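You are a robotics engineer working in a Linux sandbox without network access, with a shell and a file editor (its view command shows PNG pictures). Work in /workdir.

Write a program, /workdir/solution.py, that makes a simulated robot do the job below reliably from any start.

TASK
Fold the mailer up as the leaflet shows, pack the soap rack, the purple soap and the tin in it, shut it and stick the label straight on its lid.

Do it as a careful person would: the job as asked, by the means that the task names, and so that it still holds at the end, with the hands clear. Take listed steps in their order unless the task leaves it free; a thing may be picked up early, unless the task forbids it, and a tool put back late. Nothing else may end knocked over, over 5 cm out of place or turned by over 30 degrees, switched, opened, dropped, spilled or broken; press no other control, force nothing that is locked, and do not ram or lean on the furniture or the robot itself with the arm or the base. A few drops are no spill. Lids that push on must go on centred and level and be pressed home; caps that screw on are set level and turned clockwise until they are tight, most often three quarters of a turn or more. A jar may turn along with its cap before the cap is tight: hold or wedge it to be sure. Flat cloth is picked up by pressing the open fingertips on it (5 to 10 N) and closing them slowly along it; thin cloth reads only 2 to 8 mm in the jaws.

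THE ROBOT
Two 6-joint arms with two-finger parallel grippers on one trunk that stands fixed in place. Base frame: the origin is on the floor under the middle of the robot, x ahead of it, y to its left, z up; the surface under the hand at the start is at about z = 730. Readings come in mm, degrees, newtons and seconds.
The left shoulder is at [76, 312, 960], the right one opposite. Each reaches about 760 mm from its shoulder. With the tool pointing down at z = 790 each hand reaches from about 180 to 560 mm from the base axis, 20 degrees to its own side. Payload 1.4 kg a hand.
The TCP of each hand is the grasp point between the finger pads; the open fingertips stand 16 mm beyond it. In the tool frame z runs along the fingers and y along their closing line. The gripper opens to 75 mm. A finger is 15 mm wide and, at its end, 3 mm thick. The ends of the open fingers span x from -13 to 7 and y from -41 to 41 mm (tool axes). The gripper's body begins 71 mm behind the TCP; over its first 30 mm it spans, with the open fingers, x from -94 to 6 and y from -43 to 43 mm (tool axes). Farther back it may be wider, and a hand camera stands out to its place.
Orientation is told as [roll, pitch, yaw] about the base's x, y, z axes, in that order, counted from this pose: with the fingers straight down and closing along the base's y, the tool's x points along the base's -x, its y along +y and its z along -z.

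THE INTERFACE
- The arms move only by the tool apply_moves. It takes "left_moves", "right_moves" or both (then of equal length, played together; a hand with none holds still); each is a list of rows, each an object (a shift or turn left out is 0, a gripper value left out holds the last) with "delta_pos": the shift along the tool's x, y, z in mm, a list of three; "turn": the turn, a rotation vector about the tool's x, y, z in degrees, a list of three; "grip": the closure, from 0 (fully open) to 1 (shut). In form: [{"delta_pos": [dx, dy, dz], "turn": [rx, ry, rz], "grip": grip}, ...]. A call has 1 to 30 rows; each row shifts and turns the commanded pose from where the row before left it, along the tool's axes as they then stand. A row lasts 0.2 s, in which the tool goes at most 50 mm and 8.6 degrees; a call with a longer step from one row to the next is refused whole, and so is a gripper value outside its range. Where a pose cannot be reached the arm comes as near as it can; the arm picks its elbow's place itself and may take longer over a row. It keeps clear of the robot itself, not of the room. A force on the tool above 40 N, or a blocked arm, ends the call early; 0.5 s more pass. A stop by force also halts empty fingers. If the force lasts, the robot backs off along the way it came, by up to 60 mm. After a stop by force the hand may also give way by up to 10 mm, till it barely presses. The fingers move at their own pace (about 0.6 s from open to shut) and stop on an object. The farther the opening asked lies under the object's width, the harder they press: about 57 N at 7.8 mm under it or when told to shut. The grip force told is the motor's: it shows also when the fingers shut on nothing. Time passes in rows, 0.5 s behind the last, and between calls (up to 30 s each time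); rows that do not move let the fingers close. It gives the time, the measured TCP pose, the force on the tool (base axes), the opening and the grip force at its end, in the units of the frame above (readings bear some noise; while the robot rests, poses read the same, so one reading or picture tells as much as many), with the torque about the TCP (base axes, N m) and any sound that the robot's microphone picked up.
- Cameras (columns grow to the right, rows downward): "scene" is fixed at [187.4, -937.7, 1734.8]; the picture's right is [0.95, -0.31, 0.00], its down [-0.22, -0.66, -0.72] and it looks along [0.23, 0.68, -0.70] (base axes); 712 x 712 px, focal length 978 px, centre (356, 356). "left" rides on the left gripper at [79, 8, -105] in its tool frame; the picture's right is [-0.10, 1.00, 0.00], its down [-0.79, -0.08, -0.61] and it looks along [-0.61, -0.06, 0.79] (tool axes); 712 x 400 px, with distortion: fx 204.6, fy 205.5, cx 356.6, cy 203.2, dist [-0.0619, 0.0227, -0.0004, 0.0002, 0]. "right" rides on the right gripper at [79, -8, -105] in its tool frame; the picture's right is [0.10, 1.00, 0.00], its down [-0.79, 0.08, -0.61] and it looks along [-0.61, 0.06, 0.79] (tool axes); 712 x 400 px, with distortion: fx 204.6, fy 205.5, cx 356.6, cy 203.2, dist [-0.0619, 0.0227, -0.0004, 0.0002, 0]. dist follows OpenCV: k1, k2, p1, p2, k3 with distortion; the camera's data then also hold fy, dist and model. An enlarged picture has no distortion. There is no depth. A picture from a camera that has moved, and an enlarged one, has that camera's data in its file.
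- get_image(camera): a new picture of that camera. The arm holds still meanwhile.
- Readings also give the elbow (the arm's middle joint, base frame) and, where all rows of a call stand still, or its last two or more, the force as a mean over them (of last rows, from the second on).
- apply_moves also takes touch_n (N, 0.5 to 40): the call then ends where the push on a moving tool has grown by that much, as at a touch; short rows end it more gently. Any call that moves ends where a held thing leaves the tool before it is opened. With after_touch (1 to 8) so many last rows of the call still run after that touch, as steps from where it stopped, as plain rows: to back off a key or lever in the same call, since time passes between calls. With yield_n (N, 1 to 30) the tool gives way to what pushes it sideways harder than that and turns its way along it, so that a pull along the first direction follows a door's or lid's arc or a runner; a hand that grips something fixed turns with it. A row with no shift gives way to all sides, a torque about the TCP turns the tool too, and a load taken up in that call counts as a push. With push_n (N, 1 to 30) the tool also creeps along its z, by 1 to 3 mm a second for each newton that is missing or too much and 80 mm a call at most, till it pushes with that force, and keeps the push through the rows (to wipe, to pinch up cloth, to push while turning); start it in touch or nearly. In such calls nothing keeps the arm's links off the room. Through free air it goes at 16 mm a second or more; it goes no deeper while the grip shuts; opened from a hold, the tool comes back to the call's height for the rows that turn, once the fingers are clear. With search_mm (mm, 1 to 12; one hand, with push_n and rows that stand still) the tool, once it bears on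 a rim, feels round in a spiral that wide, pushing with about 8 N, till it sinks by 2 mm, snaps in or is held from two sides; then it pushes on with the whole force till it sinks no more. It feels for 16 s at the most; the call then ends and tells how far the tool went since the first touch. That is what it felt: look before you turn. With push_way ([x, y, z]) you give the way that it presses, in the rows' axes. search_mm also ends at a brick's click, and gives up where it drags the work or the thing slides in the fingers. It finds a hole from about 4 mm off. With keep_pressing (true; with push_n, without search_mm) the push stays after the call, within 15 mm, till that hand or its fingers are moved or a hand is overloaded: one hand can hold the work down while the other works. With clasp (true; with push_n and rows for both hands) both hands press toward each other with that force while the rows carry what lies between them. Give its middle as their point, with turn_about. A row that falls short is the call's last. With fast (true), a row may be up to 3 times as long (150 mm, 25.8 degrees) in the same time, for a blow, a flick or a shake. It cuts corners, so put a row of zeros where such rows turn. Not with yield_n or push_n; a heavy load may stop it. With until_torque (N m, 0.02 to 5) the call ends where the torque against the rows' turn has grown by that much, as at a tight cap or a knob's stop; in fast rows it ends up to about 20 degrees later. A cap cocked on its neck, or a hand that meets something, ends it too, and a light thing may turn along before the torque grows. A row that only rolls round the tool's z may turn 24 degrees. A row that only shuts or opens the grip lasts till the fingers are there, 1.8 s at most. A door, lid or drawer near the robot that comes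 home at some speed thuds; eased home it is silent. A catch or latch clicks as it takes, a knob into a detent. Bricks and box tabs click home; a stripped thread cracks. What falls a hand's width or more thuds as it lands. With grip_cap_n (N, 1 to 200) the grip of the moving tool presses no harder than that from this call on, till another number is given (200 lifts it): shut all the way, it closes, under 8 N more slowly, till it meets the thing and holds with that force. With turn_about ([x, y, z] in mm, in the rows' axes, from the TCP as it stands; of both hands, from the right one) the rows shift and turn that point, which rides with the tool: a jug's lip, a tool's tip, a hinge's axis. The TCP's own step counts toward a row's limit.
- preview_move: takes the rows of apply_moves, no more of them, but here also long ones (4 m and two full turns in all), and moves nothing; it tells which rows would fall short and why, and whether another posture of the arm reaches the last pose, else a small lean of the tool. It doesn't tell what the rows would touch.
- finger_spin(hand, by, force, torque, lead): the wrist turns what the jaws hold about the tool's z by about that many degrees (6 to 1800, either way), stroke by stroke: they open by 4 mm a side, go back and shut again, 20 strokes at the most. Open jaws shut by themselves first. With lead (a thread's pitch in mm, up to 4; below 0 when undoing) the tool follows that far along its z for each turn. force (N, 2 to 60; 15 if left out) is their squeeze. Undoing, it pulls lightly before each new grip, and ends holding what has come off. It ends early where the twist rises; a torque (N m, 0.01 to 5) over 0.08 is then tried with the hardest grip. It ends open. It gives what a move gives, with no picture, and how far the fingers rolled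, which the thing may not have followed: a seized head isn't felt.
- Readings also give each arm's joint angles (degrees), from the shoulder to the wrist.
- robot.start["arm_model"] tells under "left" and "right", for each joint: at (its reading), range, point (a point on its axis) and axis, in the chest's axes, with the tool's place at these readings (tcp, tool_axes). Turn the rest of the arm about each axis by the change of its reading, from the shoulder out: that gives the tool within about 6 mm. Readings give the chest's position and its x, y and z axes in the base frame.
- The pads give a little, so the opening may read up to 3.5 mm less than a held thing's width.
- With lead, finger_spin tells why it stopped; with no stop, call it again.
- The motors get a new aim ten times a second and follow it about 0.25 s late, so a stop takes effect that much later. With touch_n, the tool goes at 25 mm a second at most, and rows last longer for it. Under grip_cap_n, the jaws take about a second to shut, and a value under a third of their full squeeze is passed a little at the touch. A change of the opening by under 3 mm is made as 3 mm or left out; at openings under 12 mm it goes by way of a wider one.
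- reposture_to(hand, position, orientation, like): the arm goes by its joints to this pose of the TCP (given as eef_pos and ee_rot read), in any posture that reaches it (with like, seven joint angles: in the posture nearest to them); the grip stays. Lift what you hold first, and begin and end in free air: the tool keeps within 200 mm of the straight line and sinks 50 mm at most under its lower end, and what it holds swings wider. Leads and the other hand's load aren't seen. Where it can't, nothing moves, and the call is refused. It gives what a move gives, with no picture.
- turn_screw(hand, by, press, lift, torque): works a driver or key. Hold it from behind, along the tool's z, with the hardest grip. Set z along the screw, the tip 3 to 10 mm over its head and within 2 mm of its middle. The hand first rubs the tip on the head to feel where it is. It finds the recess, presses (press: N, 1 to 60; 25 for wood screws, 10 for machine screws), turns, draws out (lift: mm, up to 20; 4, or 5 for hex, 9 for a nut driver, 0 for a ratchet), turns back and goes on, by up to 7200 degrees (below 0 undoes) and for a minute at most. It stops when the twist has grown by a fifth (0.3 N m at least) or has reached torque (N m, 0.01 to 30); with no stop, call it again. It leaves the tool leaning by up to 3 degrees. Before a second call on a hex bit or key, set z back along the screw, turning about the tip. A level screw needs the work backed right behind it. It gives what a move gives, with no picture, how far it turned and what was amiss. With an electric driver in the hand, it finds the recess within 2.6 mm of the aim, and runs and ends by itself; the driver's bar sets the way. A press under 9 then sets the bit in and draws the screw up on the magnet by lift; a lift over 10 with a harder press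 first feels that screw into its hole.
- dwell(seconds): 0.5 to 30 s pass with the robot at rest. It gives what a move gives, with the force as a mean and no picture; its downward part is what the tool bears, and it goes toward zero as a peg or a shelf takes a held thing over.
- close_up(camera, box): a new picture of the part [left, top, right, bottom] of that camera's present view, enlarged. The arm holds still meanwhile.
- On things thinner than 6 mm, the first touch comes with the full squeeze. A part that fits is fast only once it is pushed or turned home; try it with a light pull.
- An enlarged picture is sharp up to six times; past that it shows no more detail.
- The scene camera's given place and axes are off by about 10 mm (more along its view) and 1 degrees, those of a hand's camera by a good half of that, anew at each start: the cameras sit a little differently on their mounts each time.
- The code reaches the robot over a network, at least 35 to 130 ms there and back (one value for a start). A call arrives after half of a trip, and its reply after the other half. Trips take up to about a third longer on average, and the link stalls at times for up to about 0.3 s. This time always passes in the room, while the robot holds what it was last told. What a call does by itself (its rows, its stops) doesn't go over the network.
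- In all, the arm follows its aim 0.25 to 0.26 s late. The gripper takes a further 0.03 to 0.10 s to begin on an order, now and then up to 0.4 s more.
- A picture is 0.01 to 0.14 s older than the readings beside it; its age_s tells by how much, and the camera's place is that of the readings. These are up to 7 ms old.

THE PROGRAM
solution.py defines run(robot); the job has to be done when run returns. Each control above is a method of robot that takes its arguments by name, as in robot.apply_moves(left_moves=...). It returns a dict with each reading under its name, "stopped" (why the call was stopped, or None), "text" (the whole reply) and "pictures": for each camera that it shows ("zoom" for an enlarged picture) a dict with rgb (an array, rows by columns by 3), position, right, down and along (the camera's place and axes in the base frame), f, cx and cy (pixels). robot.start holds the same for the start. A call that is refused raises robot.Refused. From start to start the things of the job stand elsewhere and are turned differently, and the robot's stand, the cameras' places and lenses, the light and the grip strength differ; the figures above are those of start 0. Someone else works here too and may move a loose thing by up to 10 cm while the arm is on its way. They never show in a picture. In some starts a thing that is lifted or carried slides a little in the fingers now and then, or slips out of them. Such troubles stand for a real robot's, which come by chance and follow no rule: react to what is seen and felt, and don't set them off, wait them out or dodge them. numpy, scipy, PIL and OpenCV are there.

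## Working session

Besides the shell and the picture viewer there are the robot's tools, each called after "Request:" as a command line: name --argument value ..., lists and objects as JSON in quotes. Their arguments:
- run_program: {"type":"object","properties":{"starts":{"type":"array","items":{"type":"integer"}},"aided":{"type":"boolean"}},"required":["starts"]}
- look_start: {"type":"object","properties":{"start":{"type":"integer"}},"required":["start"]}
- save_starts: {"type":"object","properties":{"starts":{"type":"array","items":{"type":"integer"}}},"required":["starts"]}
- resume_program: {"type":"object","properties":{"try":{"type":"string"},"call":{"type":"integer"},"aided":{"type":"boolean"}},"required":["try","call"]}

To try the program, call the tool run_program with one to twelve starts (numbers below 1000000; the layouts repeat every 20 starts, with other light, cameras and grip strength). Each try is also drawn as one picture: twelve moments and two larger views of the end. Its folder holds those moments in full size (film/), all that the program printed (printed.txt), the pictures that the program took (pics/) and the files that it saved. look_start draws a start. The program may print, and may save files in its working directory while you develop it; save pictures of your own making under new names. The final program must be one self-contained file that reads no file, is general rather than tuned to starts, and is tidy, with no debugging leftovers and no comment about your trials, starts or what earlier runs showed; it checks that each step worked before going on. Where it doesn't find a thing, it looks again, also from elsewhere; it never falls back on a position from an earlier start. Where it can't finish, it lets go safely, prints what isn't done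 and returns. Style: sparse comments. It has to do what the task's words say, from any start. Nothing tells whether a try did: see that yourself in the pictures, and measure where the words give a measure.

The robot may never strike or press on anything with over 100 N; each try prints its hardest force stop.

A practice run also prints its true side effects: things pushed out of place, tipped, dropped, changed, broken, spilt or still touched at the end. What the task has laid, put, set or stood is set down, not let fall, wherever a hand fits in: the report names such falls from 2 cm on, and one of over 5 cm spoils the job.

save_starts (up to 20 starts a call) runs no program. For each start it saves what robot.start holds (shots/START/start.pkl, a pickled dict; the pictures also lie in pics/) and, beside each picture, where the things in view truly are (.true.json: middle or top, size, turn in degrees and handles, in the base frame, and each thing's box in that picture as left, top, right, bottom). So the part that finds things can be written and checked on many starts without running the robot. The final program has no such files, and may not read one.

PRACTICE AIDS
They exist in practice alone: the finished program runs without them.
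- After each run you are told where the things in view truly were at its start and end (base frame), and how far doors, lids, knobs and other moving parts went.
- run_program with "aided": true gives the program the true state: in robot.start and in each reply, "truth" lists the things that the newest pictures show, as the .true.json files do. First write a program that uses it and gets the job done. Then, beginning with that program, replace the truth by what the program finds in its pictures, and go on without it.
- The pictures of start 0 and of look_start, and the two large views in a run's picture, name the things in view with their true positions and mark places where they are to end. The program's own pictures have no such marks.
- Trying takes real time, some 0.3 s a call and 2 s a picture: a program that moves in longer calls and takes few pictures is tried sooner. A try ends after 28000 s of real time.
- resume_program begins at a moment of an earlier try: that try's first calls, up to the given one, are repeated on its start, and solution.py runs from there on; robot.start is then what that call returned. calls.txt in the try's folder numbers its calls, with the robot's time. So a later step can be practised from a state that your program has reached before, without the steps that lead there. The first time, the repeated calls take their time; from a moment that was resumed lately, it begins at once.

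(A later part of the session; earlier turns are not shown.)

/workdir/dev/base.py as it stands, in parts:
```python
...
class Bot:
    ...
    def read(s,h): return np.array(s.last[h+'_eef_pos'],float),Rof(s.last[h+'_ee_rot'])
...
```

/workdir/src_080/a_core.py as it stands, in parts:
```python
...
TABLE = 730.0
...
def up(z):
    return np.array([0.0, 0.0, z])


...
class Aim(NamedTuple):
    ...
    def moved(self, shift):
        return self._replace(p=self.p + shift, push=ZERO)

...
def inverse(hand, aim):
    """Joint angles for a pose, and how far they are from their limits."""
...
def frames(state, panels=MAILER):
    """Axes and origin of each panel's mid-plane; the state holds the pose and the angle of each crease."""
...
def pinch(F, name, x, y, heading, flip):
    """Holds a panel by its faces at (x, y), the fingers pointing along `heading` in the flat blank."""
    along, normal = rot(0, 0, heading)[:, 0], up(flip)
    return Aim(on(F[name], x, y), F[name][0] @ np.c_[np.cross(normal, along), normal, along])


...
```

```bash
cd /workdir && sed -n 421,807p src/c_job.py
```

```text
            if self.latched(hand):
                break
        self.move(hand, *jaws((70, 95, 20, 0, 22)))

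    def seat(self, hand):
        """Presses the top of a side wall level."""
        self.track()
        top = self.at(tip_at((0, SIDE[hand] * 60, 68.5), tool(SIDE[hand] * 70, 36, -90 * SIDE[hand])))
        self.move(hand, top.moved(up(35)))
        self.move(hand, top.moved(up(10)), **EXACT)
        self.move(hand, top, top.pushing(up(-10)), step=5, hold=2, gain=0)
        self.move(hand, top, top.moved(up(30)), step=10)

    def latched(self, hand):
        return self.clicks > self.clicks_before.setdefault(hand, self.clicks)

    def side_wall(self, hand):
        wall = [f'{hand} {name}' for name in ('outer', 'top', 'inner')]
        if not self.latched(hand):
            flat = self.box.get(wall[0], 0) < 15
            self.expect(dict.fromkeys(wall, (48, 48)))
            self.roll(hand, flat)
        self.seat(hand)
        if not self.latched(hand):
            raise Setback(f'the tab of the {hand} wall has not clicked home')
        self.box.update(dict.fromkeys([*wall, hand + ' front ear', hand + ' back ear'], 90))
        self.doubts.clear()
        self.look(hand, back=15)

    def lock_back(self):
        """Draws the back wall upright by the wing, till its ear catches under the side wall's top."""
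        def wing(back):
            return pinch(frames({**self.box, 'back': back}), 'left wing', 160, 107, -113, -1)

        front, ahead = self.arms['right'].goal, self.way(1, 0, 0)
        start = wing(self.box['back']).opened(50)
        self.travel('left', start.back(75).moved(up(25)))
        self.move('left', start.back(45), start, step=15, gain=0.8)
        self.move('left', start.opened(0), hold=4, gain=0.8)
        self.pinched('left', 'wing')
        self.move('left', *map(wing, np.linspace(self.box['back'], 90, 4)), step=8, gain=0.8)
        for force in (1.5, 3):
            self.go({'left': [wing(92).pushing(-force * ahead)], 'right': [front.pushing(force * ahead + up(-9))]},
                    hold=3, gain=0)
        self.go({'left': [wing(88)], 'right': [front.pushing(up(-9))]}, gain=0)
        self.move('left', wing(88).opened(50), hold=3, gain=0)
        self.move('left', wing(88).opened(50).back(55), wing(88).back(60).moved(up(40)))
        self.box['back'] = 84
        self.look('left', back=15, lid=12)
        if self.box['back'] < 85:
            raise Setback('the back wall does not lock')

    def flap(self):
        """Bends the lid back and the tuck flap in, but not square: its spring is what keeps the lid shut."""
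        def grasp(**angles):
            return pinch(frames({**before, **angles}), 'flap', 246, -40, 135, 1)

        before = dict(self.box)
        lid, start = before['lid'], before['flap']
        self.expect({'lid': (lid, 24), 'flap': (45, 54)})
        self.travel('right', grasp().back(55).opened(75))
        self.move('right', grasp().opened(75), step=15, gain=0.8)
        self.move('right', grasp(), hold=4, gain=0.8)
        self.pinched('right', 'tuck flap')
        self.move('right', *(grasp(lid=np.interp(u, (0.2, 1), (lid, -70)), flap=start + (120 - start) * u)
                             for u in np.linspace(0, 1, 13)[1:]), step=15, turn=7, hold=0, chunk=4, **EXACT)
        self.wait(3)
        eased = grasp(lid=-45, flap=70)
        self.move('right', grasp(lid=-62, flap=97), eased, step=15, turn=7)
        self.move('right', eased.opened(37), hold=3)
        self.move('right', eased.back(70).opened(37))
        self.expect({'lid': (-37, 15), 'flap': (68, 30)})
        self.look('right')
        if self.box['flap'] < 52:
            raise Setback('the tuck flap springs back too far')

    def wing(self, hand):
        """Bends a wing till it rests square to the lid; otherwise it would land on the side wall."""
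        s, name, end = SIDE[hand], hand + ' wing', 159

        def shape(angle):
            lid = self.box['lid']
            return {'back': 90, name: angle,
                    'lid': np.interp(angle, (-10, 20, 70, 100, 150), (lid, *0.6 * lid - np.array([0, 0, 5, 18])))}

        def finger(angle):
            yaw, lean, toward, y = (np.interp(angle, (0, 30, 60, 85, 120, 150), values) for values in (
                (30, 30, 30, 30, 35, 40), (58, 52, 44, 42, 44, 48), (100, 72, 45, 35, 40, 45),
                (108, 108, 108, 112, 114, 114)))
            return behind(frames(shape(angle)), name, 162, s * y, tool(s * yaw, lean, -s * toward), True)

        for _ in range(4):
            before = self.box[name]
            start = min(before - 25, 50)
            self.travel(hand, self.at(finger(start).moved([-30, s * 100, 60])))
            self.move(hand, self.at(finger(start).moved([0, s * 60, 25])), self.at(finger(start)), **EXACT)
            self.expect({name: (50, 54)})
            reached = self.sweep(hand, name, shape, finger, start + 15, end, 5)
            self.expect({name: (max(before, reached * 2 / 3 - 15), 36)})
            self.look(hand, lid=12)
            if self.box[name] > 86.5:
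                return
            end += 4 * (reached > end - 10)
        raise Unfinished(f'the {name} springs back too far')

    def release(self):
        hand, grasp = self.holder, self.arms[self.holder].goal.moved(ZERO)
        self.move(hand, grasp)
        self.track()
        self.holder = None
        self.move(hand, grasp.opened(22), hold=3)
        self.move(hand, grasp.moved(up(45)).opened(22), grasp.moved([-20, SIDE[hand] * 60, 90]).opened(22), step=15)
        self.rest(hand)

    # ---- packing, shutting and labelling

    def pack(self, name):
        def lean(z):
            """Keeps the gripper between the front wall and the tuck flap."""
            return tool(0, np.interp(z, (3, 20, 37, 55, 66), (28, 30, 35, 42, 43)), 0)

        def over(x, y, z, jaws=0):
            return self.at(tip_at((x + 6, y, z + 3), lean(z), jaws))

        thing, wide, height = good = GOODS[name]
        stands = [tip_at((430, 255, 910), tool(0, 10, 0), 75), tip_at((480, 220, 930), tool(0, 20, 30), 75)]
        item = self.find('left', thing, lying(450, 250, 0), 204, 0 if name == 'tin' else 90, stands,
                         (BOARD + good.feet, TABLE + good.feet))
        if item is None:
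            raise Unfinished(f'the {name} cannot be found')
        item['yaw'] = (item['yaw'] + 150) % 180 - 150
        aim = placed(tip_at((6, 0, 3 - good.feet), lean(self.stack), wide + 20), item)
        self.travel('left', aim.moved(up(70)))
        self.move('left', aim.moved(up(22)), **EXACT)
        self.confirm('left', thing, item)
        self.move('left', aim, step=8, gain=0.8)
        self.move('left', aim.opened(0), hold=6, gain=0, grip_cap_n=15)
        self.holds(name, wide)
        self.move('left', aim.moved(up(60)).opened(0), step=15)
        self.travel('left', over(-20, 150, 110))
        self.move('left', over(-20, 0, 105), over(0, 0, 95))
        if not self.still_there('left', CARD, self.box):
            self.move('left', over(-30, 0, 130))
            self.look('left')
            self.move('left', over(-30, 0, 130), over(0, 0, 95))
        self.holds(name, wide)
        shaft = [z for z in (66, 55, 37, 20) if z > self.stack + 8]
        self.move('left', over(1, 0, 88), **EXACT)
        self.move('left', *(over(1, 0, z) for z in (*shaft, self.stack + 6)), step=8, chunk=4, **EXACT)
        self.move('left', over(1, 0, self.stack - 1), step=3, hold=2, gain=0)
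        self.holds(name, wide)
        if self.arms['left'].pose.tip[2] > TABLE + self.stack + 16:
            self.move('left', *(over(0, 0, z) for z in shaft[::-1]), over(-20, 0, 105), over(-20, 150, 110), step=12)
            self.travel('left', aim.moved(up(60)).opened(0))
            self.move('left', aim.opened(0), step=8, gain=0.8)
            raise Setback(f'the {name} does not go down into the mailer')
        self.move('left', over(1, 0, self.stack, wide + 7), hold=3, gain=0, grip_cap_n=200)
        self.move('left', *(over(0, 0, z, wide + 7) for z in shaft[::-1]), over(-15, 0, 90, wide + 7),
                  over(-45, 0, 115, wide + 7), step=12)
        self.stack += height
        self.look('left')

    def holds(self, name, wide):
        if abs(self.arms['left'].width - wide + 1) > 4:
            raise Setback(f'the {name} is not in the fingers')

    def shut(self):
        """One finger bends the flap in while the other draws the lid forward, till the flap is behind the front wall."""
        self.look('left', lid=12, flap=24)
        lid, flap = self.box['lid'], self.box['flap']
        self.expect({'lid': (15, 60), 'flap': (90, 30)})
        self.move('left', self.at(tip_at((-45, 130, 200), tool(50, 27, -50), 72)),
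                  self.at(on_flap(lid, flap - 30, 48, 20, 0, 72).moved([0, 110, 0])))
        self.move('left', self.at(on_flap(lid, flap - 25, 48, 20, 0, 72)), **EXACT)
        for angle, *row in ((lid + 3, flap + 10, 52, 20, 1, 72), (-27, 92, 50, 14, 2, 72), (-22, 104, 48, 8, 2.5, 72),
                            (-17, 119, 46, 0, 4, 72), (-17, 119, 46, 0, 4), (0, 114, 46, 0, 4), (15, 113, 45, 0, 4),
                            (30, 114, 44, 5, 4), (42, 118, 42, 12, 4), (50, 119, 41, 18, 4), (58, 118, 40, 22, 4)):
            angle = max(angle, min(lid, 30))
            self.move('left', self.at(on_flap(angle, *row)), step=8, hold=1 if angle < 30 else 8, gain=0.4)
        for row in ((5, 89, 18, 47, 6), (3, 84, 13, 48, 6), (1, 81, 8, 56, 6), (0, 80, 6, 66, 6), (-2, 75, 6, 66, 8),
                    (-4, 70, 6, 66, 10)):
            self.move('left', self.at(astride(*row)), step=5, hold=2, gain=0.4)
        self.wait(3)
        self.move('left', *(self.at(astride(-4, z, 6, 66, 0)) for z in (71, 150, 215)), step=8)
        self.expect({'lid': (48, 24), 'flap': (100, 24)})
        view = self.look('left')
        self.box['lid'] = lid_ajar(view, self.box) or self.box['lid']
        if on(frames({key: self.box[key] for key in ('back', 'lid', 'flap')})['flap'], 265, 0)[0] < -56 and self.box['lid'] < 60:
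            raise Setback('the flap has not gone in')

    def press_lid(self):
        def finger(lid, force=0):
            point = on(frames({'back': 90, 'lid': lid})['lid'], 186, 0, -1.4)
            return self.at(tip_at(point, tool(90, 10, -90)).pushing(up(-force)))

        for _ in range(4):
            self.travel('left', finger(50).moved(up(70)))
            self.move('left', finger(50).moved(up(22)), **EXACT)
            for lid, force in ((52, 0), (62, 1), (72, 2), (82, 3), (91, 5), (91, 10)):
                self.move('left', finger(lid, force), step=6, hold=2, gain=0.3)
            self.wait(3)
            self.move('left', finger(91), finger(91).moved(up(75)), step=8)
            if not self.ajar():
                return
        raise Setback('the lid does not stay shut')

    def ajar(self):
        self.box.update(lid=90, flap=90)
        angle = lid_ajar(self.look('left'), self.box)
        self.box['lid'] = angle or 90
        return angle is not None

    def take_label(self):
        """Pinches the end that overhangs the feeder and peels the label off."""
        stands = [tip_at((430, -385, 950), tool(0, 10, 0), 75), tip_at((470, -330, 980), tool(0, 15, -30), 75)]
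        self.rest('left')
        label = self.find('right', LABEL, lying(450, -390, 0), 132, 40, stands, [FEEDER])
        if label is None:
            raise Unfinished('the label cannot be found')

        def fingers(x, z, jaws=0):
            return placed(label_grip(x, 0, z, jaws), label)

        self.travel('right', fingers(-55, 40, 32))
        self.move('right', fingers(-52, 0, 32), **EXACT)
        self.move('right', fingers(-28, 0, 32), step=6, **EXACT)
        self.move('right', fingers(-27, 4, 16), hold=2, gain=0)
        self.move('right', fingers(-26, 8), hold=4, gain=0)
        self.move('right', *(fingers(x, z) for x, z in ((-23, 18), (-18, 30), (-12, 45), (-12, 70))), step=5)

    def bring_label(self):
        """Holds the label over the lid and measures both in one picture."""
        aim = self.at(label_grip(LABEL_PLACE[0] - 12, LABEL_PLACE[1], 135))
        self.travel('right', aim)
        self.move('right', aim, **EXACT)
        x, y, z = self.arms['right'].pose.tip + self.way(19, 0, -21)
        guess = {**lying(x, y, self.box['yaw'], z), 'pitch': 41}
        for point, R, span in (((70, 45, 245), tool(-85, 28, -60), 18), ((40, 70, 260), tool(-60, 25, -30), 30)):
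            self.travel('left', self.at(tip_at(point, R, 75)), hold=2)
            view = self.view('left', CARD, self.box, 60)
            self.label = refine(view, LABEL, search(view, LABEL, guess, span, span - 6, 3),
                                {'x': 10, 'y': 10, 'z': 3, 'yaw': 10, 'pitch': 5, 'roll': 3})
            if quality(view, LABEL, self.label) > 0.55:
                self.box = refine(view, CARD, self.box, {'x': 6, 'y': 6, 'yaw': 2})
                return
        raise Setback('the label is not in the fingers')

    def lay_label(self):
        """Sets the label's far edge on the lid, lowers the rest and lets go while the left hand holds it down."""
        (x, y), label = LABEL_PLACE, self.label
        edge = on(placing(label), 37.5, 0)
        goal = placing(self.box)[1] + self.way(x + 36, y, LID - TABLE)
        aim = self.arms['right'].pose.turned(rot(0, 0, self.box['yaw'] - label['yaw']), edge).moved(goal - edge)
        arm = aim.tip - goal
        self.move('right', aim.moved(up(10)), **EXACT)
        for angle in (0, 9, 18, 27, label['pitch'] - 12):
            lowered = aim.moved(rot(*self.way(0, -angle, 0)) @ arm - arm - up(2))
            self.move('right', lowered, step=5, gain=0.8, settle=1)
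        self.travel('left', self.lid_finger(x + 32, y + 100).moved(up(60)))
        self.dab(x + 22, y)
        self.move('right', lowered.opened(11), hold=3)
        self.move('right', *(lowered.moved(self.way(-dx, 0, dz)).opened(11) for dx, dz in ((6, -2), (26, -4), (41, 8))),
                  step=4)
        self.move('left', self.lid_finger(x + 22, y), self.lid_finger(x + 22, y + 20).moved(up(30)),
                  self.lid_finger(x + 22, y + 100).moved(up(60)), step=12)
        self.move('right', lowered.moved(self.way(-45, -100, 60)))
        self.rest('right')

    def lid_finger(self, x, y):
        return self.at(tip_at((x, y, LID - TABLE), tool(-75, 38, -90)))

    def dab(self, x, y):
        finger = self.lid_finger(x, y)
        self.move('left', finger.moved(up(24)), **EXACT)
        self.move('left', finger, finger.pushing(up(-6)), step=5, hold=2, gain=0)

    def press_label(self):
        x, y = LABEL_PLACE
        self.look('left', lid=15)
        self.travel('left', self.lid_finger(x, y).moved(up(60)))
        for dx, dy in ((0, 0), (26, -18), (26, 18), (-26, 18), (-26, -18), (-28, 0)):
            self.dab(x + dx, y + dy)
            self.move('left', self.lid_finger(x + dx, y + dy), self.lid_finger(x + dx, y + dy).moved(up(24)), step=8, hold=0)
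        self.move('left', self.lid_finger(x - 28, y).moved(up(70)))

    def check_lid(self):
        if self.ajar():
            self.press_lid()
        view = self.view('left', CARD, self.box)
        guess = lying(*placing(self.box)[1][:2] + self.way(*LABEL_PLACE, 0)[:2], self.box['yaw'], LID - 2)
        label = refine(view, LABEL, search(view, LABEL, guess, 18, 12, 3), {'x': 10, 'y': 10, 'yaw': 10})
        if quality(view, LABEL, label) < 0.4:
            raise Unfinished('the label does not show on the lid')

    def plan(self):
        """Each step's name, the step, and how many steps to go back after a setback in it."""
        def step(name, action, *arguments, back=0):
            return name, partial(action, *arguments), back

        return [
            step('finding the blank', self.calibrate),
            step('drawing the blank to the edge', self.drag),
            step('picking the blank up', self.see_saw, back=1),
            step('taking it in both hands', self.hand_over, back=2),
            step('the front and back wall', self.bend_walls, back=3),
            step('the left front ear', self.ear, 'left', 'front'),
            step('the left back ear', self.ear, 'left', 'back'),
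            step('the left wall', self.side_wall, 'left'),
            step('turning the lid to the left hand', self.carry, 385, -80, 14),
            step('locking the back wall', self.lock_back),
            step('changing hands', self.take_front, 'left'),
            step('moving the mailer left', self.carry, 400, 28, 0),
            step('the right front ear', self.ear, 'right', 'front'),
            step('the right back ear', self.ear, 'right', 'back'),
            step('the right wall', self.side_wall, 'right'),
            step('turning the mailer', self.carry, 390, 40, -21),
            step('the tuck flap', self.flap),
            step('the right wing', self.wing, 'right'),
            step('changing hands again', self.take_front, 'right'),
            step('turning the mailer back', self.carry, 385, 10, 10),
            step('the left wing', self.wing, 'left'),
            step('setting the mailer ready', self.carry, 392, 40, -15),
            step('letting the mailer go', self.release),
            *(step(f'packing the {name}', self.pack, name) for name in GOODS),
            step('tucking the flap in', self.shut),
            step('pressing the lid home', self.press_lid),
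            step('taking the label', self.take_label),
            step('bringing the label to the lid', self.bring_label, back=1),
            step('laying the label on', self.lay_label, back=-1),
            step('pressing the label on', self.press_label),
            step('checking the lid', self.check_lid),
            step('clearing the hands', self.rest, *SIDE)]

    def withdraw(self, hand):
        """Opens the fingers a little and draws them out the way they point."""
        arm = self.arms[hand]
        arm.relax()
        aim = arm.goal.opened(min(arm.width + 16, 75))
        with suppress(Setback):
            self.move(hand, aim, hold=3, grip_cap_n=200)
        with suppress(Setback):
            self.move(hand, aim.back(45), step=12)
        with suppress(Setback):
            self.move(hand, arm.goal.moved(up(max(900 - arm.goal.p[2], 0))))
        self.rest(hand)

    def recover(self):
        """Clears the free hands; takes hold of the mailer again if it has been lost."""
        holder = self.holder
        if holder and not self.pinches(holder):
            self.holder = None
        for hand in SIDE:
            if hand != self.holder:
                self.withdraw(hand)
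        if holder:
            self.look(OTHER[holder], back=15, lid=15)
        if holder and not self.holder:
            self.take_front(holder)

    def work(self, index=0):
        plan, setbacks, shaken = self.plan(), Counter(), False
        while index < len(plan):
            name, step, back = plan[index]
            try:
                if shaken:
                    self.recover()
                step()
                index, shaken = index + 1, False
            except (Setback, Unfinished, self.robot.Refused) as why:
                setbacks[name] += 1
                if isinstance(why, Unfinished) or setbacks[name] > 3:
                    print(f'Stopped because {why}. Not done:', ', '.join(entry[0] for entry in plan[index:]))
                    break
                index, shaken = index - back, True
        else:
            return
        for hand in SIDE:
            with suppress(Setback, self.robot.Refused):
                self.withdraw(hand)


def label_grip(x, y, z, jaws=0):
    return tip_at((x, y, z), rot(0, 38, 0) @ rot(0, 0, -8) @ tool(90, 90, 0), jaws)


def run(robot):
    Job(robot).work()
```

```bash
cd /workdir && cat src/b_vision.py && cat src/z_hook.py && cat dev/fake.py
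```

```text
# ---------------------------------------------------------------- seeing

class Thing:
    """A shape made of panels. Its tint weighs log red, green and blue so that it stands out from the ground by 1."""

    def __init__(self, panels, tint, spacing):
        self.panels, self.tint, self.spacing = panels, np.array(tint, float), spacing
        rows = []
        for index, panel in enumerate(panels.values()):
            a = np.array(panel.shape, float)
            b = np.roll(a, -1, 0)
            sense = np.sign((a[:, 0] * b[:, 1] - a[:, 1] * b[:, 0]).sum())
            for p, d in zip(a, b - a):
                n = round(np.linalg.norm(d) / spacing)
                rows += [(index, *(p + d * (k + 0.5) / n), panel.thick / 2, *sense * d / np.linalg.norm(d), 0)
                         for k in range(n)]
        rows = np.array(rows)
        self.index, self.rim, self.along = rows[:, 0].astype(int), rows[:, 1:4], rows[:, 4:]


def block(length, width, thick, tint):
    shape = [(x * length / 2, y * width / 2) for x, y in ((1, 1), (-1, 1), (-1, -1), (1, -1))]
    return Thing({'base': Panel('', (), (), shape, thick)}, tint, 3)


def disc(diameter, thick, tint):
    shape = [rot(0, 0, a)[:2, 0] * diameter / 2 for a in range(0, 360, 9)]
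    return Thing({'base': Panel('', (), (), shape, thick)}, tint, 3)


CARD = Thing(MAILER, (2.5, 0, -2.5), 5)


class View:
    """A picture from a hand's camera."""

    def __init__(self, arm, picture):
        u, _, v = np.linalg.svd(np.array([picture[key] for key in ('right', 'down', 'along')]).T)
        self.hand, self.joints = arm.hand, arm.flexed
        self.mount = (picture['position'] - arm.read.p) @ arm.read.R, arm.read.R.T @ u @ v
        self.p, self.R = self.pose(arm.errors)
        self.focal = np.array([picture['f'], picture.get('fy', picture['f'])])
        self.centre = np.array([picture['cx'], picture['cy']]) - 0.5
        self.dist = picture.get('dist', np.zeros(5))
        self.log = np.log(cv2.GaussianBlur(picture['rgb'].astype('f4'), (0, 0), 0.8) + 8)

    def pose(self, errors):
        tcp = forward(self.hand, self.joints + errors[:6])
        return tcp.p + tcp.R @ (self.mount[0] + errors[6:9]), tcp.R @ rot(*errors[9:]) @ self.mount[1]

    def pixels(self, points):
        d = (points - self.p) @ self.R
        xy = d[..., :2] / np.maximum(d[..., 2:], 1)
        k1, k2, p1, p2, k3 = self.dist
        r = (xy ** 2).sum(-1, keepdims=True)
        xy = xy * (1 + r * (k1 + r * (k2 + r * k3)) + 2 * (xy @ [p2, p1])[..., None]) + r * [p2, p1]
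        return self.centre + self.focal * xy

    def sample(self, points, tint):
        uv = self.pixels(points)
        return map_coordinates(self.log @ np.float32(tint), [uv[..., 1], uv[..., 0]], order=1, cval=np.nan)


def stacked(thing, state, index):
    R, p = zip(*frames(state, thing.panels).values())
    return np.array(R)[index], np.array(p)[index]


def turned(R, vectors):
    return np.einsum('nij,nj->ni', R, vectors)


def unit(vectors):
    return vectors / np.linalg.norm(vectors, axis=-1, keepdims=True)


class Outline:
    """The points of a thing's contour that a view should show."""

    def __init__(self, view, thing, state):
        self.view, self.thing = view, thing
        R, p = stacked(thing, state, thing.index)
        along = turned(R, thing.along)
        ray = p + turned(R, thing.rim * [1, 1, 0]) - view.p
        across = np.cross(along, unit(ray))
        length = np.linalg.norm(across, axis=1)
        out = unit(across) * np.sign((across * np.cross(along, R[:, :, 2])).sum(1))[:, None]
        local = thing.rim.copy()
        local[:, 2] *= np.sign((out * R[:, :, 2]).sum(1))
        points = p + turned(R, local)
        ray = points + 3 * out - view.p
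        first = np.full(len(ray), np.inf)
        for (Rk, pk), panel in zip(frames(state, thing.panels).values(), thing.panels.values()):
            o, d = (view.p - pk) @ Rk, ray @ Rk
            t = -o[2] / d[:, 2]
            hit = inside(o[:2] + t[:, None] * d[:, :2], panel.shape) & (t > 0)
            first[hit] = np.minimum(first, t)[hit]
        uv = view.pixels(points)
        keep = ((first - 1) * np.linalg.norm(ray, axis=1) > 9) & (length > 0.2)
        keep &= ((uv > 4) & (uv < np.array(view.log.shape[1::-1]) - 5)).all(1)
        self.index, self.local, self.points = thing.index[keep], local[keep], points[keep]
        self.along, self.out, self.length, self.free = along[keep], out[keep], length[keep], np.isinf(first)[keep]

    def edges(self, reach):
        """Offset and strength of the likeliest edge near each point: of colour, or of shade over the thing itself."""
        pixel = np.linalg.norm(self.points - self.view.p, axis=1) / self.view.focal[0]
        n = int(2 * reach / np.median(pixel)) + 6
        offsets = np.arange(-n, n + 1) / 2 * pixel[:, None]
        points = self.points[:, None] + offsets[..., None] * self.out[:, None]
        colour, shade = (self.view.sample(points, tint) for tint in (self.thing.tint, (1.2, 1.2, 1.2)))
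        colour, shade = colour[:, :-6] - colour[:, 6:], np.abs(shade[:, :-6] - shade[:, 6:])
        step = np.nan_to_num(np.where(self.free[:, None], colour, shade))
        peaks = np.minimum(step[:, 1:-1], 1) * (step[:, 1:-1] >= np.maximum(step[:, :-2], step[:, 2:]))
        best = np.argmax(peaks * (1 - 0.5 * np.abs(np.arange(4 - n, n - 3)) / n), axis=1)
        rows = np.arange(len(best))
        return offsets[rows, best + 4], peaks[rows, best]


def support(view, thing, state, reach=1.0):
    """How much of the expected contour the picture shows, and how much is expected (mm)."""
    outline = Outline(view, thing, state)
    if not len(outline.points):
        return 0.0, 1.0
    found = np.clip(outline.edges(reach)[1] * 2, 0, 1)
    return thing.spacing * found @ outline.length, thing.spacing * outline.length.sum()


def candidates(view, thing, state, span, turn, step, count):
    """The best distinct places on a grid round the given one."""
    outline = Outline(view, thing, state)
    centre = placing(state)[1]
    pairs = np.array([outline.points + s * step * outline.out - centre for s in (-1, 1)])[:, outline.free][:, ::2]
    if not pairs.size:
        return [state]
    grid = np.arange(-span, span + 1, step)
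    places = centre + [(x, y, 0) for x in grid for y in grid]
    angles = np.linspace(-turn, turn, 1 + int(2 * np.radians(turn) * np.abs(pairs[..., :2]).max() / step / 1.5))
    scores = np.zeros((len(angles), len(places)))
    for score, angle in zip(scores, angles):
        inner, outer = view.sample((pairs @ rot(0, 0, angle).T)[:, None] + places[:, None], thing.tint)
        score += np.clip(np.nan_to_num(inner - outer), -1, 1).sum(1)
    found = []
    for _ in range(count):
        i, j = np.unravel_index(scores.argmax(), scores.shape)
        found.append({**state, 'x': places[j, 0], 'y': places[j, 1], 'yaw': state['yaw'] + angles[i]})
        scores[:, np.linalg.norm(places - places[j], axis=1) < 30] = -np.inf
    return found


def search(view, thing, state, span, turn, step):
    return candidates(view, thing, state, span, turn, step, 1)[0]


def scan(view, thing, state, key, span):
    """The best angle of one crease."""
    def merit(change):
        found, expected = support(view, thing, {**state, key: state.get(key, 0) + change}, 2)
        return found - 0.4 * expected - 10 * (change / span) ** 2

    return {**state, key: state.get(key, 0) + max(np.arange(-span, span + 1, 3), key=merit)}


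def refine(view, thing, state, spread, reaches=(8, 5, 3, 2, 1.5)):
    """Fits the keys of `spread`, which tells how far each may be off, to the picture's edges."""
    keys, sigma = list(spread), np.array(list(spread.values()), float)
    x = x0 = np.array([state.get(key, 0) for key in keys], float)
    for reach in reaches:
        outline = Outline(view, thing, {**state, **dict(zip(keys, x))})
        if len(outline.points) < 8:
            break
        offset, strength = outline.edges(reach)
        normals = unit(np.cross(outline.along, outline.points + offset[:, None] * outline.out - view.p))
        weight = np.clip(2 * strength - 0.3, 0, 1) * np.sqrt(outline.length)

        def misses(values):
            R, p = stacked(thing, {**state, **dict(zip(keys, values))}, outline.index)
            return ((p + turned(R, outline.local) - view.p) * normals).sum(1)

        for _ in range(3):
            r = misses(x)
            w = weight / np.hypot(1, 3 * r / reach)
            J = np.array([misses(x + 0.01 * e) - r for e in np.eye(len(x))]).T * 100 * w[:, None]
            x = x - np.linalg.solve(J.T @ J + np.diag(9 / sigma ** 2), J.T @ (w * r) + 9 * (x - x0) / sigma ** 2)
    return {**state, **dict(zip(keys, x))}


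def quality(view, thing, state):
    found, expected = support(view, thing, state)
    return found / expected


def lid_ajar(view, state):
    """The lid's angle, if the flap's crease shows where a shut lid would be an even face."""
    angles = np.arange(46, 88)
    lids = [frames({**state, 'lid': angle})['lid'] for angle in angles]
    points = np.array([[on(lid, 203, y, -1.4) for y in np.r_[-60:-19:4, 20:61:4]] for lid in lids])
    shade = view.sample(points, (1 / 3,) * 3)
    steps = np.abs(np.median(np.nan_to_num(shade[2:] - shade[:-2]), axis=1))
    return angles[steps.argmax() + 1] if steps.max() > 0.15 else None


def calibrate(sightings, blank):
    """Each arm's errors and the blank's place, from views and the blank's pose as each one shows it."""
    seen = []
    for view, state in sightings:
        R, p = placing(state)
        seen.append((view, (view.p - p) @ R, R.T @ view.R))
    sigma = np.tile([1.6] * 6 + [4] * 3 + [0.4] * 3, 2)

    def unpack(x):
        return dict(zip(SIDE, x[:24].reshape(2, 12))), {**blank, **dict(zip(('x', 'y', 'yaw'), x[24:]))}

    def misses(x):
        errors, state = unpack(x)
        R, p = placing(state)
        out = [x[:24] / sigma]
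        for view, where, axes in seen:
            pc, Rc = view.pose(errors[view.hand])
            out += [(pc - p - R @ where) / 1.2, rotvec(Rc @ (R @ axes).T) / 0.25]
        return np.concatenate(out)

    fit = least_squares(misses, np.r_[np.zeros(24), blank['x'], blank['y'], blank['yaw']], loss='soft_l1', f_scale=2.5)
    return *unpack(fit.x), np.sqrt(np.mean(fit.fun[24:] ** 2))


def table_edge(view, beyond):
    """Place and heading of the table's near edge, from the line where its wooden trim meets the top."""
    y = np.arange(-300, 200, 5.0)

    def contrast(line):
        points = np.c_[line[0] - y * np.tan(np.radians(line[1])), y, np.full(len(y), TABLE)]
        inner, outer = (view.sample(points + [dx, 0, 0], CARD.tint) for dx in (-2, 2))
        return np.clip(np.nan_to_num(inner - outer), -2, 2).mean()

    x, heading = max(((x, a) for x in np.arange(beyond - 250, beyond) for a in np.arange(-6, 6.1, 0.5)), key=contrast)
    return x - TRIM, heading


# ================================================================ dev hook
import pickle, base64, copy, time, sys
np.set_printoptions(suppress=True, linewidth=200, precision=1)
TN = {'front wall': 'front', 'back wall': 'back', 'lid': 'lid', 'tuck flap': 'flap'}
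TN.update({f'{a} {b}': f'{a} {c}' for a in SIDE for b, c in (('front ear', 'front ear'), ('back ear', 'back ear'), ('outer wall', 'outer'), ('wall top', 'top'), ('inner wall', 'inner'), ('lid wing', 'wing'))})
ab = lambda n: {'lid': 'L', 'flap': 'TF', 'front': 'FW', 'back': 'BW'}.get(n) or ''.join(w[0] for w in n.split()).upper()
TRACE = ()
def upd(a, rep): a.update(rep); return a
def rel(x, t):
    if 'x' not in t: return x['centre']
    return '%s y%.0f t%.0f' % (((np.array(x['centre']) - [t['x'], t['y'], TABLE]) @ rot(0, 0, t['yaw'])).round(), (x['yaw'] - t['yaw'] + 45) % 90 - 45, x['tilt'])
class Spy:
    i = -1
    def __init__(s, r, n): s.Refused = r.Refused; s.r, s.start, s.n, s.T, s.clock, s.maxf = r, r.start, n, {}, r.start['clock'], 0; s.see(r.start)
    def see(s, rep):
        s.T.update({x['name']: {**x, 'n': s.n} for x in rep.get('truth', [])}); s.clock = rep.get('clock', s.clock)
    def __getattr__(s, k):
        def f(**a):
            a_keys = list(a); s.n += 1; rep = getattr(s.r, k)(**a); s.see(rep)
            if rep.get('stopped'): print('  [%d] STOP' % s.n, rep['stopped'][:70])
            for l in rep['text'].split('\n'):
                if 'heard' in l: print('  [%d]' % s.n, l[:60])
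                if 'out of reach' in l: print('  [%d]' % s.n, l[:25], l[-110:])
            if k == 'reposture_to': print('  [%d] anchor' % s.n, a['hand'])
            if k == 'apply_moves' and hasattr(s, 'J'):
                t = s.true(); f = sys._getframe(1)
                while f.f_code.co_name in ('play', 'go', 'move', 'swing', 'travel', 'rest'): f = f.f_back
                def armtxt(h):
                    A = upd(s.J.arms[h], rep); P = A.pose; B = placing(s.J.box)
                    return '%s@%s e%s w%.1f f%s' % (h[0], ((P.tip - B[1]) @ B[0]).round().astype(int), ((P.p - A.goal.p) @ B[0]).round().astype(int), rep[h + '_width'], np.round(rep[h + '_ft_force']).astype(int))
                line = ' '.join(['%d.%d %s:%d' % (s.i, s.n, f.f_code.co_name[:7], f.f_lineno), '%.0f,%.0f,%.0f t%.0f' % (t['x'], t['y'], t['yaw'], t['tilt']) if 'x' in t else '',
                    *['%s%.0f' % (ab(k), v) for k, v in sorted(t.items()) if k in MAILER and abs(v) > 4 and abs(v - 90) > 2 or k == "lid"], *[armtxt(h) for h in SIDE if h + '_moves' in a_keys],
                    *['%s%s' % (n[:3], rel(x, t)) for n, x in s.T.items() if x['n'] == s.n and (n == 'label' and s.i >= 28 or 23 <= s.i <= 25 and n == list(GOODS)[s.i - 23])],
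                    'CLICK' * ('click' in rep['text']), 'STOP' * bool(rep.get('stopped'))])
                open('trace.txt', 'a').write(' '.join(line.split()).replace('[ ', '[') + '\n')
                if s.i in TRACE: print('  ', ' '.join(line.split()))
            return rep
        return f
    def true(s):
        d = {TN[k[7:]]: x['now'] for k, x in s.T.items() if k[7:] in TN and 'now' in x and x['n'] == s.n}
        m = s.T.get('mailer')
        if m and m['n'] == s.n: d.update(x=m['centre'][0], y=m['centre'][1], yaw=(m['yaw'] + 90 + 90) % 180 - 90, tilt=m['tilt'])
        return d
LOG = []
def light(v):
    v = copy.copy(v); v.log = None; return v.__dict__
class Dev(Job):
    def view(s, hand, thing=None, state=None, *k):
        v = super().view(hand, thing, state, *k); v.n = s.robot.n; v.true = s.robot.true(); v.T = {k: x for k, x in s.robot.T.items() if 'mailer' not in k}
        if not LOG or LOG[-1]['n'] != v.n: LOG.append({'n': v.n, 'view': light(v), 'step': s.step, 'by': sys._getframe(1).f_code.co_name, 'box': dict(s.box), 'state': state})
        return v
    def measure(s, view, state, creases):
        out = super().measure(view, state, creases); LOG[-1].update(prior=dict(state), creases=creases, out=out); t = view.true; b = out[0]
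        print('  [%d] q%.2f' % (view.n, out[1]), *(['d%+.0f,%+.0f,%+.1f' % tuple(b[k] - t[k] for k in ('x', 'y', 'yaw'))] if 'x' in t else []),
              *['%s%.0f/%s' % (ab(k), b.get(k, 0), '%.0f' % t[k] if k in t else '?') for k in {**LOOSE, **creases} if k in creases or abs(b.get(k, 0) - t.get(k, b.get(k, 0))) > 3])
        return out
    def find(s, hand, thing, *a):
        st = super().find(hand, thing, *a); t = s.robot.T.get('label' if thing is LABEL else [k for k in GOODS if GOODS[k][0] is thing][0])
        print('  found', st and np.array([st[k] for k in ('x', 'y', 'z', 'yaw')]), t and (t['centre'], t['yaw'] + 90)); return st
    def bring_label(s):
        super().bring_label(); l = s.label; print('  in hand', rel({'centre': [l[k] for k in 'xyz'], 'yaw': l['yaw'], 'tilt': l['pitch']}, s.box), 'true', 'label' in s.robot.T and rel(s.robot.T['label'], s.robot.true())); return l
    def sweep(s, *a):
        r = super().sweep(*a); print('  swept', a[1], round(r), s.robot.true().get(a[1])); return r
def snapshot(J):
    d = {k: v for k, v in J.__dict__.items() if k not in ('robot', 'arms', 'cameras', 'plan')}
    plain = lambda v: ('Aim', tuple(v)) if isinstance(v, Aim) else v
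    return {'job': {k: plain(v) for k, v in d.items()}, 'arms': {h: {k: plain(v) for k, v in a.__dict__.items()} for h, a in J.arms.items()},
            'cams': {h: light(v) for h, v in getattr(J, 'cameras', {}).items()}, 'n': J.robot.n}
def restore(J, d):
    full = lambda v: Aim(*v[1]) if isinstance(v, tuple) and len(v) == 2 and isinstance(v[0], str) and v[0] == 'Aim' else v
    J.__dict__.update({k: full(v) for k, v in d['job'].items()}); J.cameras = {}
    for h, a in d['arms'].items(): J.arms[h].__dict__.update({k: full(v) for k, v in a.items()})
    for h, v in d['cams'].items(): J.cameras[h] = View.__new__(View); J.cameras[h].__dict__.update(v)
    J.robot.n = d['n']
def run(robot):
    J = Dev(Spy(robot, 0)); first = 0; SNAP = {}
    global LAST
    if RESUME and robot.start['clock'] > 0:
        first, LAST, d = min(pickle.loads(base64.b64decode(RESUME)), key=lambda r: sum(np.linalg.norm(r[2]['arms'][h]['read'][1][0] - robot.start[h + '_eef_pos']) for h in SIDE)); restore(J, d)
    plan = J.plan()
    def wrap(i, name, f):
        def g():
            J.step = name; J.robot.i = i; J.robot.J = J; SNAP[i] = SNAP.get(i) or copy.deepcopy(snapshot(J))
            if i >= LAST: raise SystemExit('last')
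            try: f()
            except (Setback, Unfinished) as e: print('  !!', type(e).__name__, e); raise
            finally:
                t = J.robot.true()
                print('%d [%d] %.0fs %s:' % (i, J.robot.n, J.robot.clock, name[-22:]), '%.0f,%.0f,%.0f t%.0f' % (t['x'], t['y'], t['yaw'], t['tilt']) if 'x' in t else '', *['%s%.0f' % (ab(k), v) for k, v in t.items() if k in MAILER and abs(v) > 4 and abs(v - 90) > 3])
                pickle.dump((LOG, SNAP), open('log.pkl', 'wb'))
        return g
    J.plan = lambda: [(p[0], wrap(i, *p[:2]), *p[2:]) for i, p in enumerate(plan)]
    try:
        if RETRY: J.work(first)
        else:
            for p in J.plan()[first:]: p[1]()
    except (SystemExit, Setback, Unfinished) as e: print('END', e)
    pickle.dump((LOG, SNAP), open('log.pkl', 'wb'))
"""kinematic dry run: reach, body, table, hands gap and card clearance of each go()"""
import sys,json,types
old={}; exec(open('/workdir/dev/ld.py').read(),old)
for f in ('a_core','b_vision','c_job'): exec(open('/workdir/src/%s.py'%f).read())
np.set_printoptions(suppress=True,linewidth=200,precision=1)
N={'front':'FW','back':'BW','lid':'L','flap':'TF','base':'base'}
N.update({a+' '+b:A+B for a,A in (('left','L'),('right','R')) for b,B in (('front ear','FE'),('back ear','BE'),('outer','OW'),('top','WT'),('inner','IW'),('wing','LW'))})
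def truth(s):
    T={}
    for c in ['scene','right','left']:
        for t in json.load(open(f'/workdir/shots/{s}/pics/000_{c}.true.json'))['things']: T[t['name']]=t
    return T
OBST=[]
for k in range(20):
    T=truth(k)
    for nm in ('soap rack','purple soap','tin'): t=T[nm]; OBST.append(('BOARD',np.array(t['centre']),rot(0,0,t['yaw']+90),np.array(t['size'])/2))
    OBST.append(('BOARD',np.array([*T['tin']['centre'][:2],736]),rot(0,0,T['tin']['yaw']+100),np.array([130,60,6])))
    t=T['label']; M=rot(0,0,t['yaw']+90); OBST+=[('FEED',np.array([*t['centre'][:2],775]),M,np.array([40,32,31])),('FEED',np.array([*t['centre'][:2],755])+M@[35,0,0],M,np.array([55,50,25]))]
class Fake(Job):
    def __init__(s,n,verbose):
        import pickle
        st=pickle.load(open(f'/workdir/shots/{n}/start.pkl','rb')); s.T=truth(n); s.verbose=verbose; s.rows=0; s.calls=0; s.worst={}
        super().__init__(types.SimpleNamespace(start=st)); s.lay=n
        for a in s.arms.values(): s.put(a,a.goal)
    def put(s,a,aim):
        a.goal=aim; a.flexed=a.q=inverse(a.hand,aim)[0]; a.width=aim.jaws
    def go(s,ways,step=25,turn=6,hold=1,by_joints=False,**k):
        P={h:s.arms[h].path(w,step,turn,by_joints) for h,w in ways.items()}; n=max(map(len,P.values())); s.rows+=n+hold+3
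        m=b=z=z2=g=999; cl={}; ob={}; F={N[k]:v for k,v in frames(s.box).items()}
        for i in range(n):
            for h,p in P.items():
                a=p[min(i,len(p)-1)]; s.put(s.arms[h],a); c=old['chk'](h,a.p,a.R,a.jaws); m,b,z,z2=min(m,c[0]),min(b,c[1]),min(z,c[2]),min(z2,c[3])
                Pt,rad=old['hand_pts'](h,a.p,a.R,a.jaws)
                low=(Pt[:,2]-rad<835)&(np.abs(Pt[:,1]+70)+rad>230); Pt,rad=Pt[low],rad[low]
                for nm,c,M,half in OBST if len(Pt) else ():
                    d=(np.linalg.norm(np.maximum(0,np.abs((Pt-c)@M)-half),axis=1)-rad).min()
                    if d<20: ob[nm]=min(ob.get(nm,99),round(d))
                if h!=s.holder and (by_joints or s.verbose>1):
                    for k,v in old['clear'](h,a.p,a.R,a.jaws,F,15).items(): cl[k]=min(cl.get(k,99),v)
            L,R=s.arms['left'],s.arms['right']; g=min(g,old['gap'](L.q,R.q,L.width,R.width)[0])
        f=sys._getframe(1)
        while f.f_code.co_name in ("move","travel","rest","swing"): f=f.f_back
        bad=ob or m<4 or b<5 or g<25 or z2<15 or (by_joints and (cl or z<25))
        if bad or s.verbose>2: print(s.lay,'%s:%d'%(f.f_code.co_name,f.f_lineno),''.join(h[0] for h in P),'J'*by_joints,'n%d m%.0f b%.0f z%.0f,%.0f g%.0f'%(n,m,b,z,z2,g),cl,ob)
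    def anchor(s,*a): pass
    def wait(s,t): s.rows+=t*5
    def view(s,*a,**k): return types.SimpleNamespace(hand=a[0],pose=lambda e:(0,0))
    def pinched(s,*a): pass
    def holds(s,*a): pass
    def still_there(s, *a): return True
    def measure(s,v,state,c): return {'flap':0,'lid':0,'back':0,'left wing':0,'right wing':0,**state,**{k:80 for k in c if 'ear' in k},**{k:90 for k in c if 'wing' in k},**({'back':88} if state.get('back')==84 else {}),**({'lid':90,'flap':90} if state.get("lid")==75 else {"lid":52,"flap":111} if state.get("lid")==48 else {})},1
    def find(s,hand,thing,guess,span,turn,stands,heights):
        for a in stands[:1]: s.travel(hand,a)
        t=s.T['label' if thing is LABEL else [k for k in GOODS if GOODS[k][0] is thing][0]]
        return {**guess,**lying(*t['centre'][:2],t['yaw']+90*(thing is LABEL) if turn else 0,heights[0])}
    def calibrate(s):
        m=s.T['mailer']; s.box=lying(*m['centre'][:2],m['yaw']+90); s.edge=(273,0); s.rest(*SIDE)
        for hand,stands in VIEWS.items():
            for st in stands: s.travel(hand,tip_at(st[:3],tool(*st[3:])))
            s.rest(hand)
    def latched(s,h): return s.rows>s.clicks_before.setdefault(h,s.rows)
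search=refine=lambda v,t,state,*a:state
quality=lambda *a:1
lid_ajar=lambda *a:None
if __name__=='__main__':
    for n in map(int,sys.argv[3:]):
        J=Fake(n,int(sys.argv[1])); plan=J.plan()
        for i,(name,step,_) in enumerate(plan):
            if i not in eval(sys.argv[2]):
                J.verbose,v=0,J.verbose; o=sys.stdout; sys.stdout=open('/dev/null','w')
                if i<max(eval(sys.argv[2])): step()
                sys.stdout=o; J.verbose=v; continue
            try: step()
            except Setback as e: print(n,name,'SETBACK',e)
        print(n,'time',J.rows*.2)
```

```bash
cd /workdir && grep -n "" runs/080_start28/printed.txt | sed -n 1,80p | cut -c1-200; cat dev/sum.py
```

```text
1:  [37] q0.99 d+2,+5,+1.1
2:0 [37] 75s finding the blank: 418,-85,6 t0
3:  [38] q0.99 d+2,+5,+1.1
4:  [48] q0.87 d-0,+2,+0.6
5:1 [48] 92s  the blank to the edge: 310,-87,-1 t0
6:2 [56] 110s picking the blank up: 307,-86,0 t14 LW25 L5
7:3 [63] 127s aking it in both hands: 429,-71,30 t29
8:  [102] q0.78 d+1,+7,+0.3 BW71/69 L-23/-22
9:4 [102] 183s he front and back wall: 399,-77,-1 t1 BW69 L-22
10:  swept left front ear 160 85.8
11:  [122] q0.81 d+2,+6,+0.9 BW70/69 LFE88/86
12:5 [122] 211s the left front ear: 400,-78,-2 t0 LFE86 BW69 L-22
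13:  swept left back ear 150 81.5
14:  [141] q0.83 d+1,+6,+0.1 BW63/61 LBE83/82
15:6 [141] 238s the left back ear: 400,-77,-1 t0 LFE86 LBE82 BW61
16:  [162] STOP stopped in row 2 (left hand): the held thing left the tool; the comman
17:  [164] STOP stopped in row 3 (left hand): the held thing left the tool; the comman
18:  [179] heard: click
19:  [182] q0.73 d+2,+7,+0.5 BW64/61
20:7 [182] 305s the left wall: 402,-76,-1 t0 LI85 LT95 BW61
21:  [189] q0.73 d+1,+6,+0.8
22:8 [189] 313s e lid to the left hand: 379,-87,13 t0 LI85 LT95 BW61
23:  !! Setback out of the left arm's reach
24:9 [189] 313s locking the back wall: 379,-87,13 t0 LI85 LT95 BW61
25:  [195] q0.71 d+2,+6,+0.8 BW64/61 L-23/?
26:  !! Setback out of the left arm's reach
27:9 [195] 324s locking the back wall: 380,-87,13 t0 LI85 LT95 BW61
28:  [201] q0.73 d+2,+7,+0.7 BW64/61 L-23/?
29:  !! Setback out of the left arm's reach
30:9 [201] 336s locking the back wall: 380,-88,13 t0 LI85 LT95 BW61
31:  [207] q0.72 d+2,+7,+0.6 BW64/61 L-23/?
32:  !! Setback out of the left arm's reach
33:9 [207] 347s locking the back wall: 380,-88,13 t0 LI85 LT95 BW61
34:Stopped because out of the left arm's reach. Not done: locking the back wall, changing hands, moving the mailer left, the right front ear, the right back ear, the right wall, turning the mailer, th
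import sys,re,glob
for d in sorted(glob.glob('/workdir/runs/%s_start*'%sys.argv[1]),key=lambda s:int(s.split('start')[-1])):
    T=open(d+'/trace.txt').read().split('\n'); P=open(d+'/printed.txt').read()
    def seq(steps,key):
        out=[];last=None
        for l in T:
            st=l.split('.')[0]
            if st.isdigit() and int(st) in steps:
                m=re.search(r' %s(-?\d+)'%key,l)
                if st!=last: out.append('|'); last=st
                if m and out[-1]!=m.group(1): out.append(m.group(1))
        return out
    tf=[int(x) for x in seq([26],'TF') if x!='|']
    print(d.split('start')[-1],'BW',' '.join(re.findall(r'^[4679] \[.*?BW(\d+)',P,re.M)),'TFmax',max(tf or [0]),'L',' '.join(x for x in seq(range(27,34),'L') if x not in('91','92')),'|',[l[3:45] for l in P.split('\n') if '!!' in l])
```

```bash
cd /workdir && cat > dev/lb.py <<'E'
exec(open('/workdir/src/a_core.py').read())
np.set_printoptions(suppress=True,linewidth=200,precision=1)
def lying(x,y,yaw,z=TABLE): return {'x':x,'y':y,'z':z,'yaw':yaw}
import sys
for pose in ((385,-80,14),(381,-81,13),(378,-75,16),(375,-70,18),(370,-65,20)):
  for head in (-113,-105,-120):
    out=[]
    for back,lid in ((57,-27),(60,-22),(64,-23),(72,-25),(90,-25)):
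        box={**lying(*pose),'back':back,'lid':lid,'front':88,'left wing':3}
        a=pinch(frames(box),'left wing',160,107,head,-1)
        out.append('%5.0f%5.0f%5.0f |'%tuple(inverse('left',x)[1] for x in (a.back(75).moved(up(25)),a.back(45),a)))
    print(pose,head,*out)
box={**lying(381,-81,13),'back':64,'lid':-23,'front':88,'left wing':3}
a=pinch(frames(box),'left wing',160,107,-113,-1)
for x in (a.back(75).moved(up(25)),a.back(45),a): print(inverse('left',x))
E
python3 dev/lb.py
```

```text
(385, -80, 14) -113    12   12   13 |    14   15   17 |    15   16   18 |    17   18   21 |    24   27   31 |
(385, -80, 14) -105     9   11   14 |    11   13   17 |    12   14   18 |    14   16   21 |    20   24   29 |
(385, -80, 14) -120    -8   14   15 |    14   18   18 |    19   19   20 |    21   22   23 |    29   30   33 |
(381, -81, 13) -113    12   12   13 |    14   15   16 |    15   16   18 |    17   18   21 |    24   26   30 |
(381, -81, 13) -105     8   10   14 |    11   13   17 |    12   14   18 |    13   16   20 |    20   23   28 |
(381, -81, 13) -120   -17   10   15 |    11   18   18 |    19   19   20 |    21   22   23 |    28   30   33 |
(378, -75, 16) -113    12   12   14 |    14   15   17 |    15   16   19 |    17   19   22 |    25   28   32 |
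(378, -75, 16) -105     9   11   15 |    11   14   18 |    12   15   19 |    14   17   22 |    21   25   31 |
(378, -75, 16) -120     5   15   15 |    18   18   19 |    19   19   20 |    21   22   24 |    29   31   34 |
(375, -70, 18) -113    12   12   14 |    14   15   18 |    15   17   19 |    18   19   23 |    26   29   33 |
(375, -70, 18) -105     9   12   16 |    12   14   19 |    13   16   20 |    15   18   23 |    22   26   32 |
(375, -70, 18) -120    13   15   15 |    18   18   19 |    19   19   21 |    21   22   24 |    30   32   35 |
(370, -65, 20) -113    12   12   15 |    14   16   19 |    16   17   20 |    18   20   24 |    27   30   35 |
(370, -65, 20) -105    10   12   17 |    12   15   20 |    13   16   22 |    16   19   24 |    23   28   34 |
(370, -65, 20) -120    16   15   15 |    18   18   19 |    19   20   21 |    22   22   25 |    31   33   37 |
(array([  4. ,  49.3,  80.9,  46.4,  17.1, -34.4]), np.float64(15.051302015608684))
(array([  7.7,  50.8,  87.4,  26.8,  17.6, -22.3]), np.float64(15.636249175348922))
(array([13.1, 51.4, 92. ,  6.8, 19.7, -6.7]), np.float64(17.700861069719522))
```

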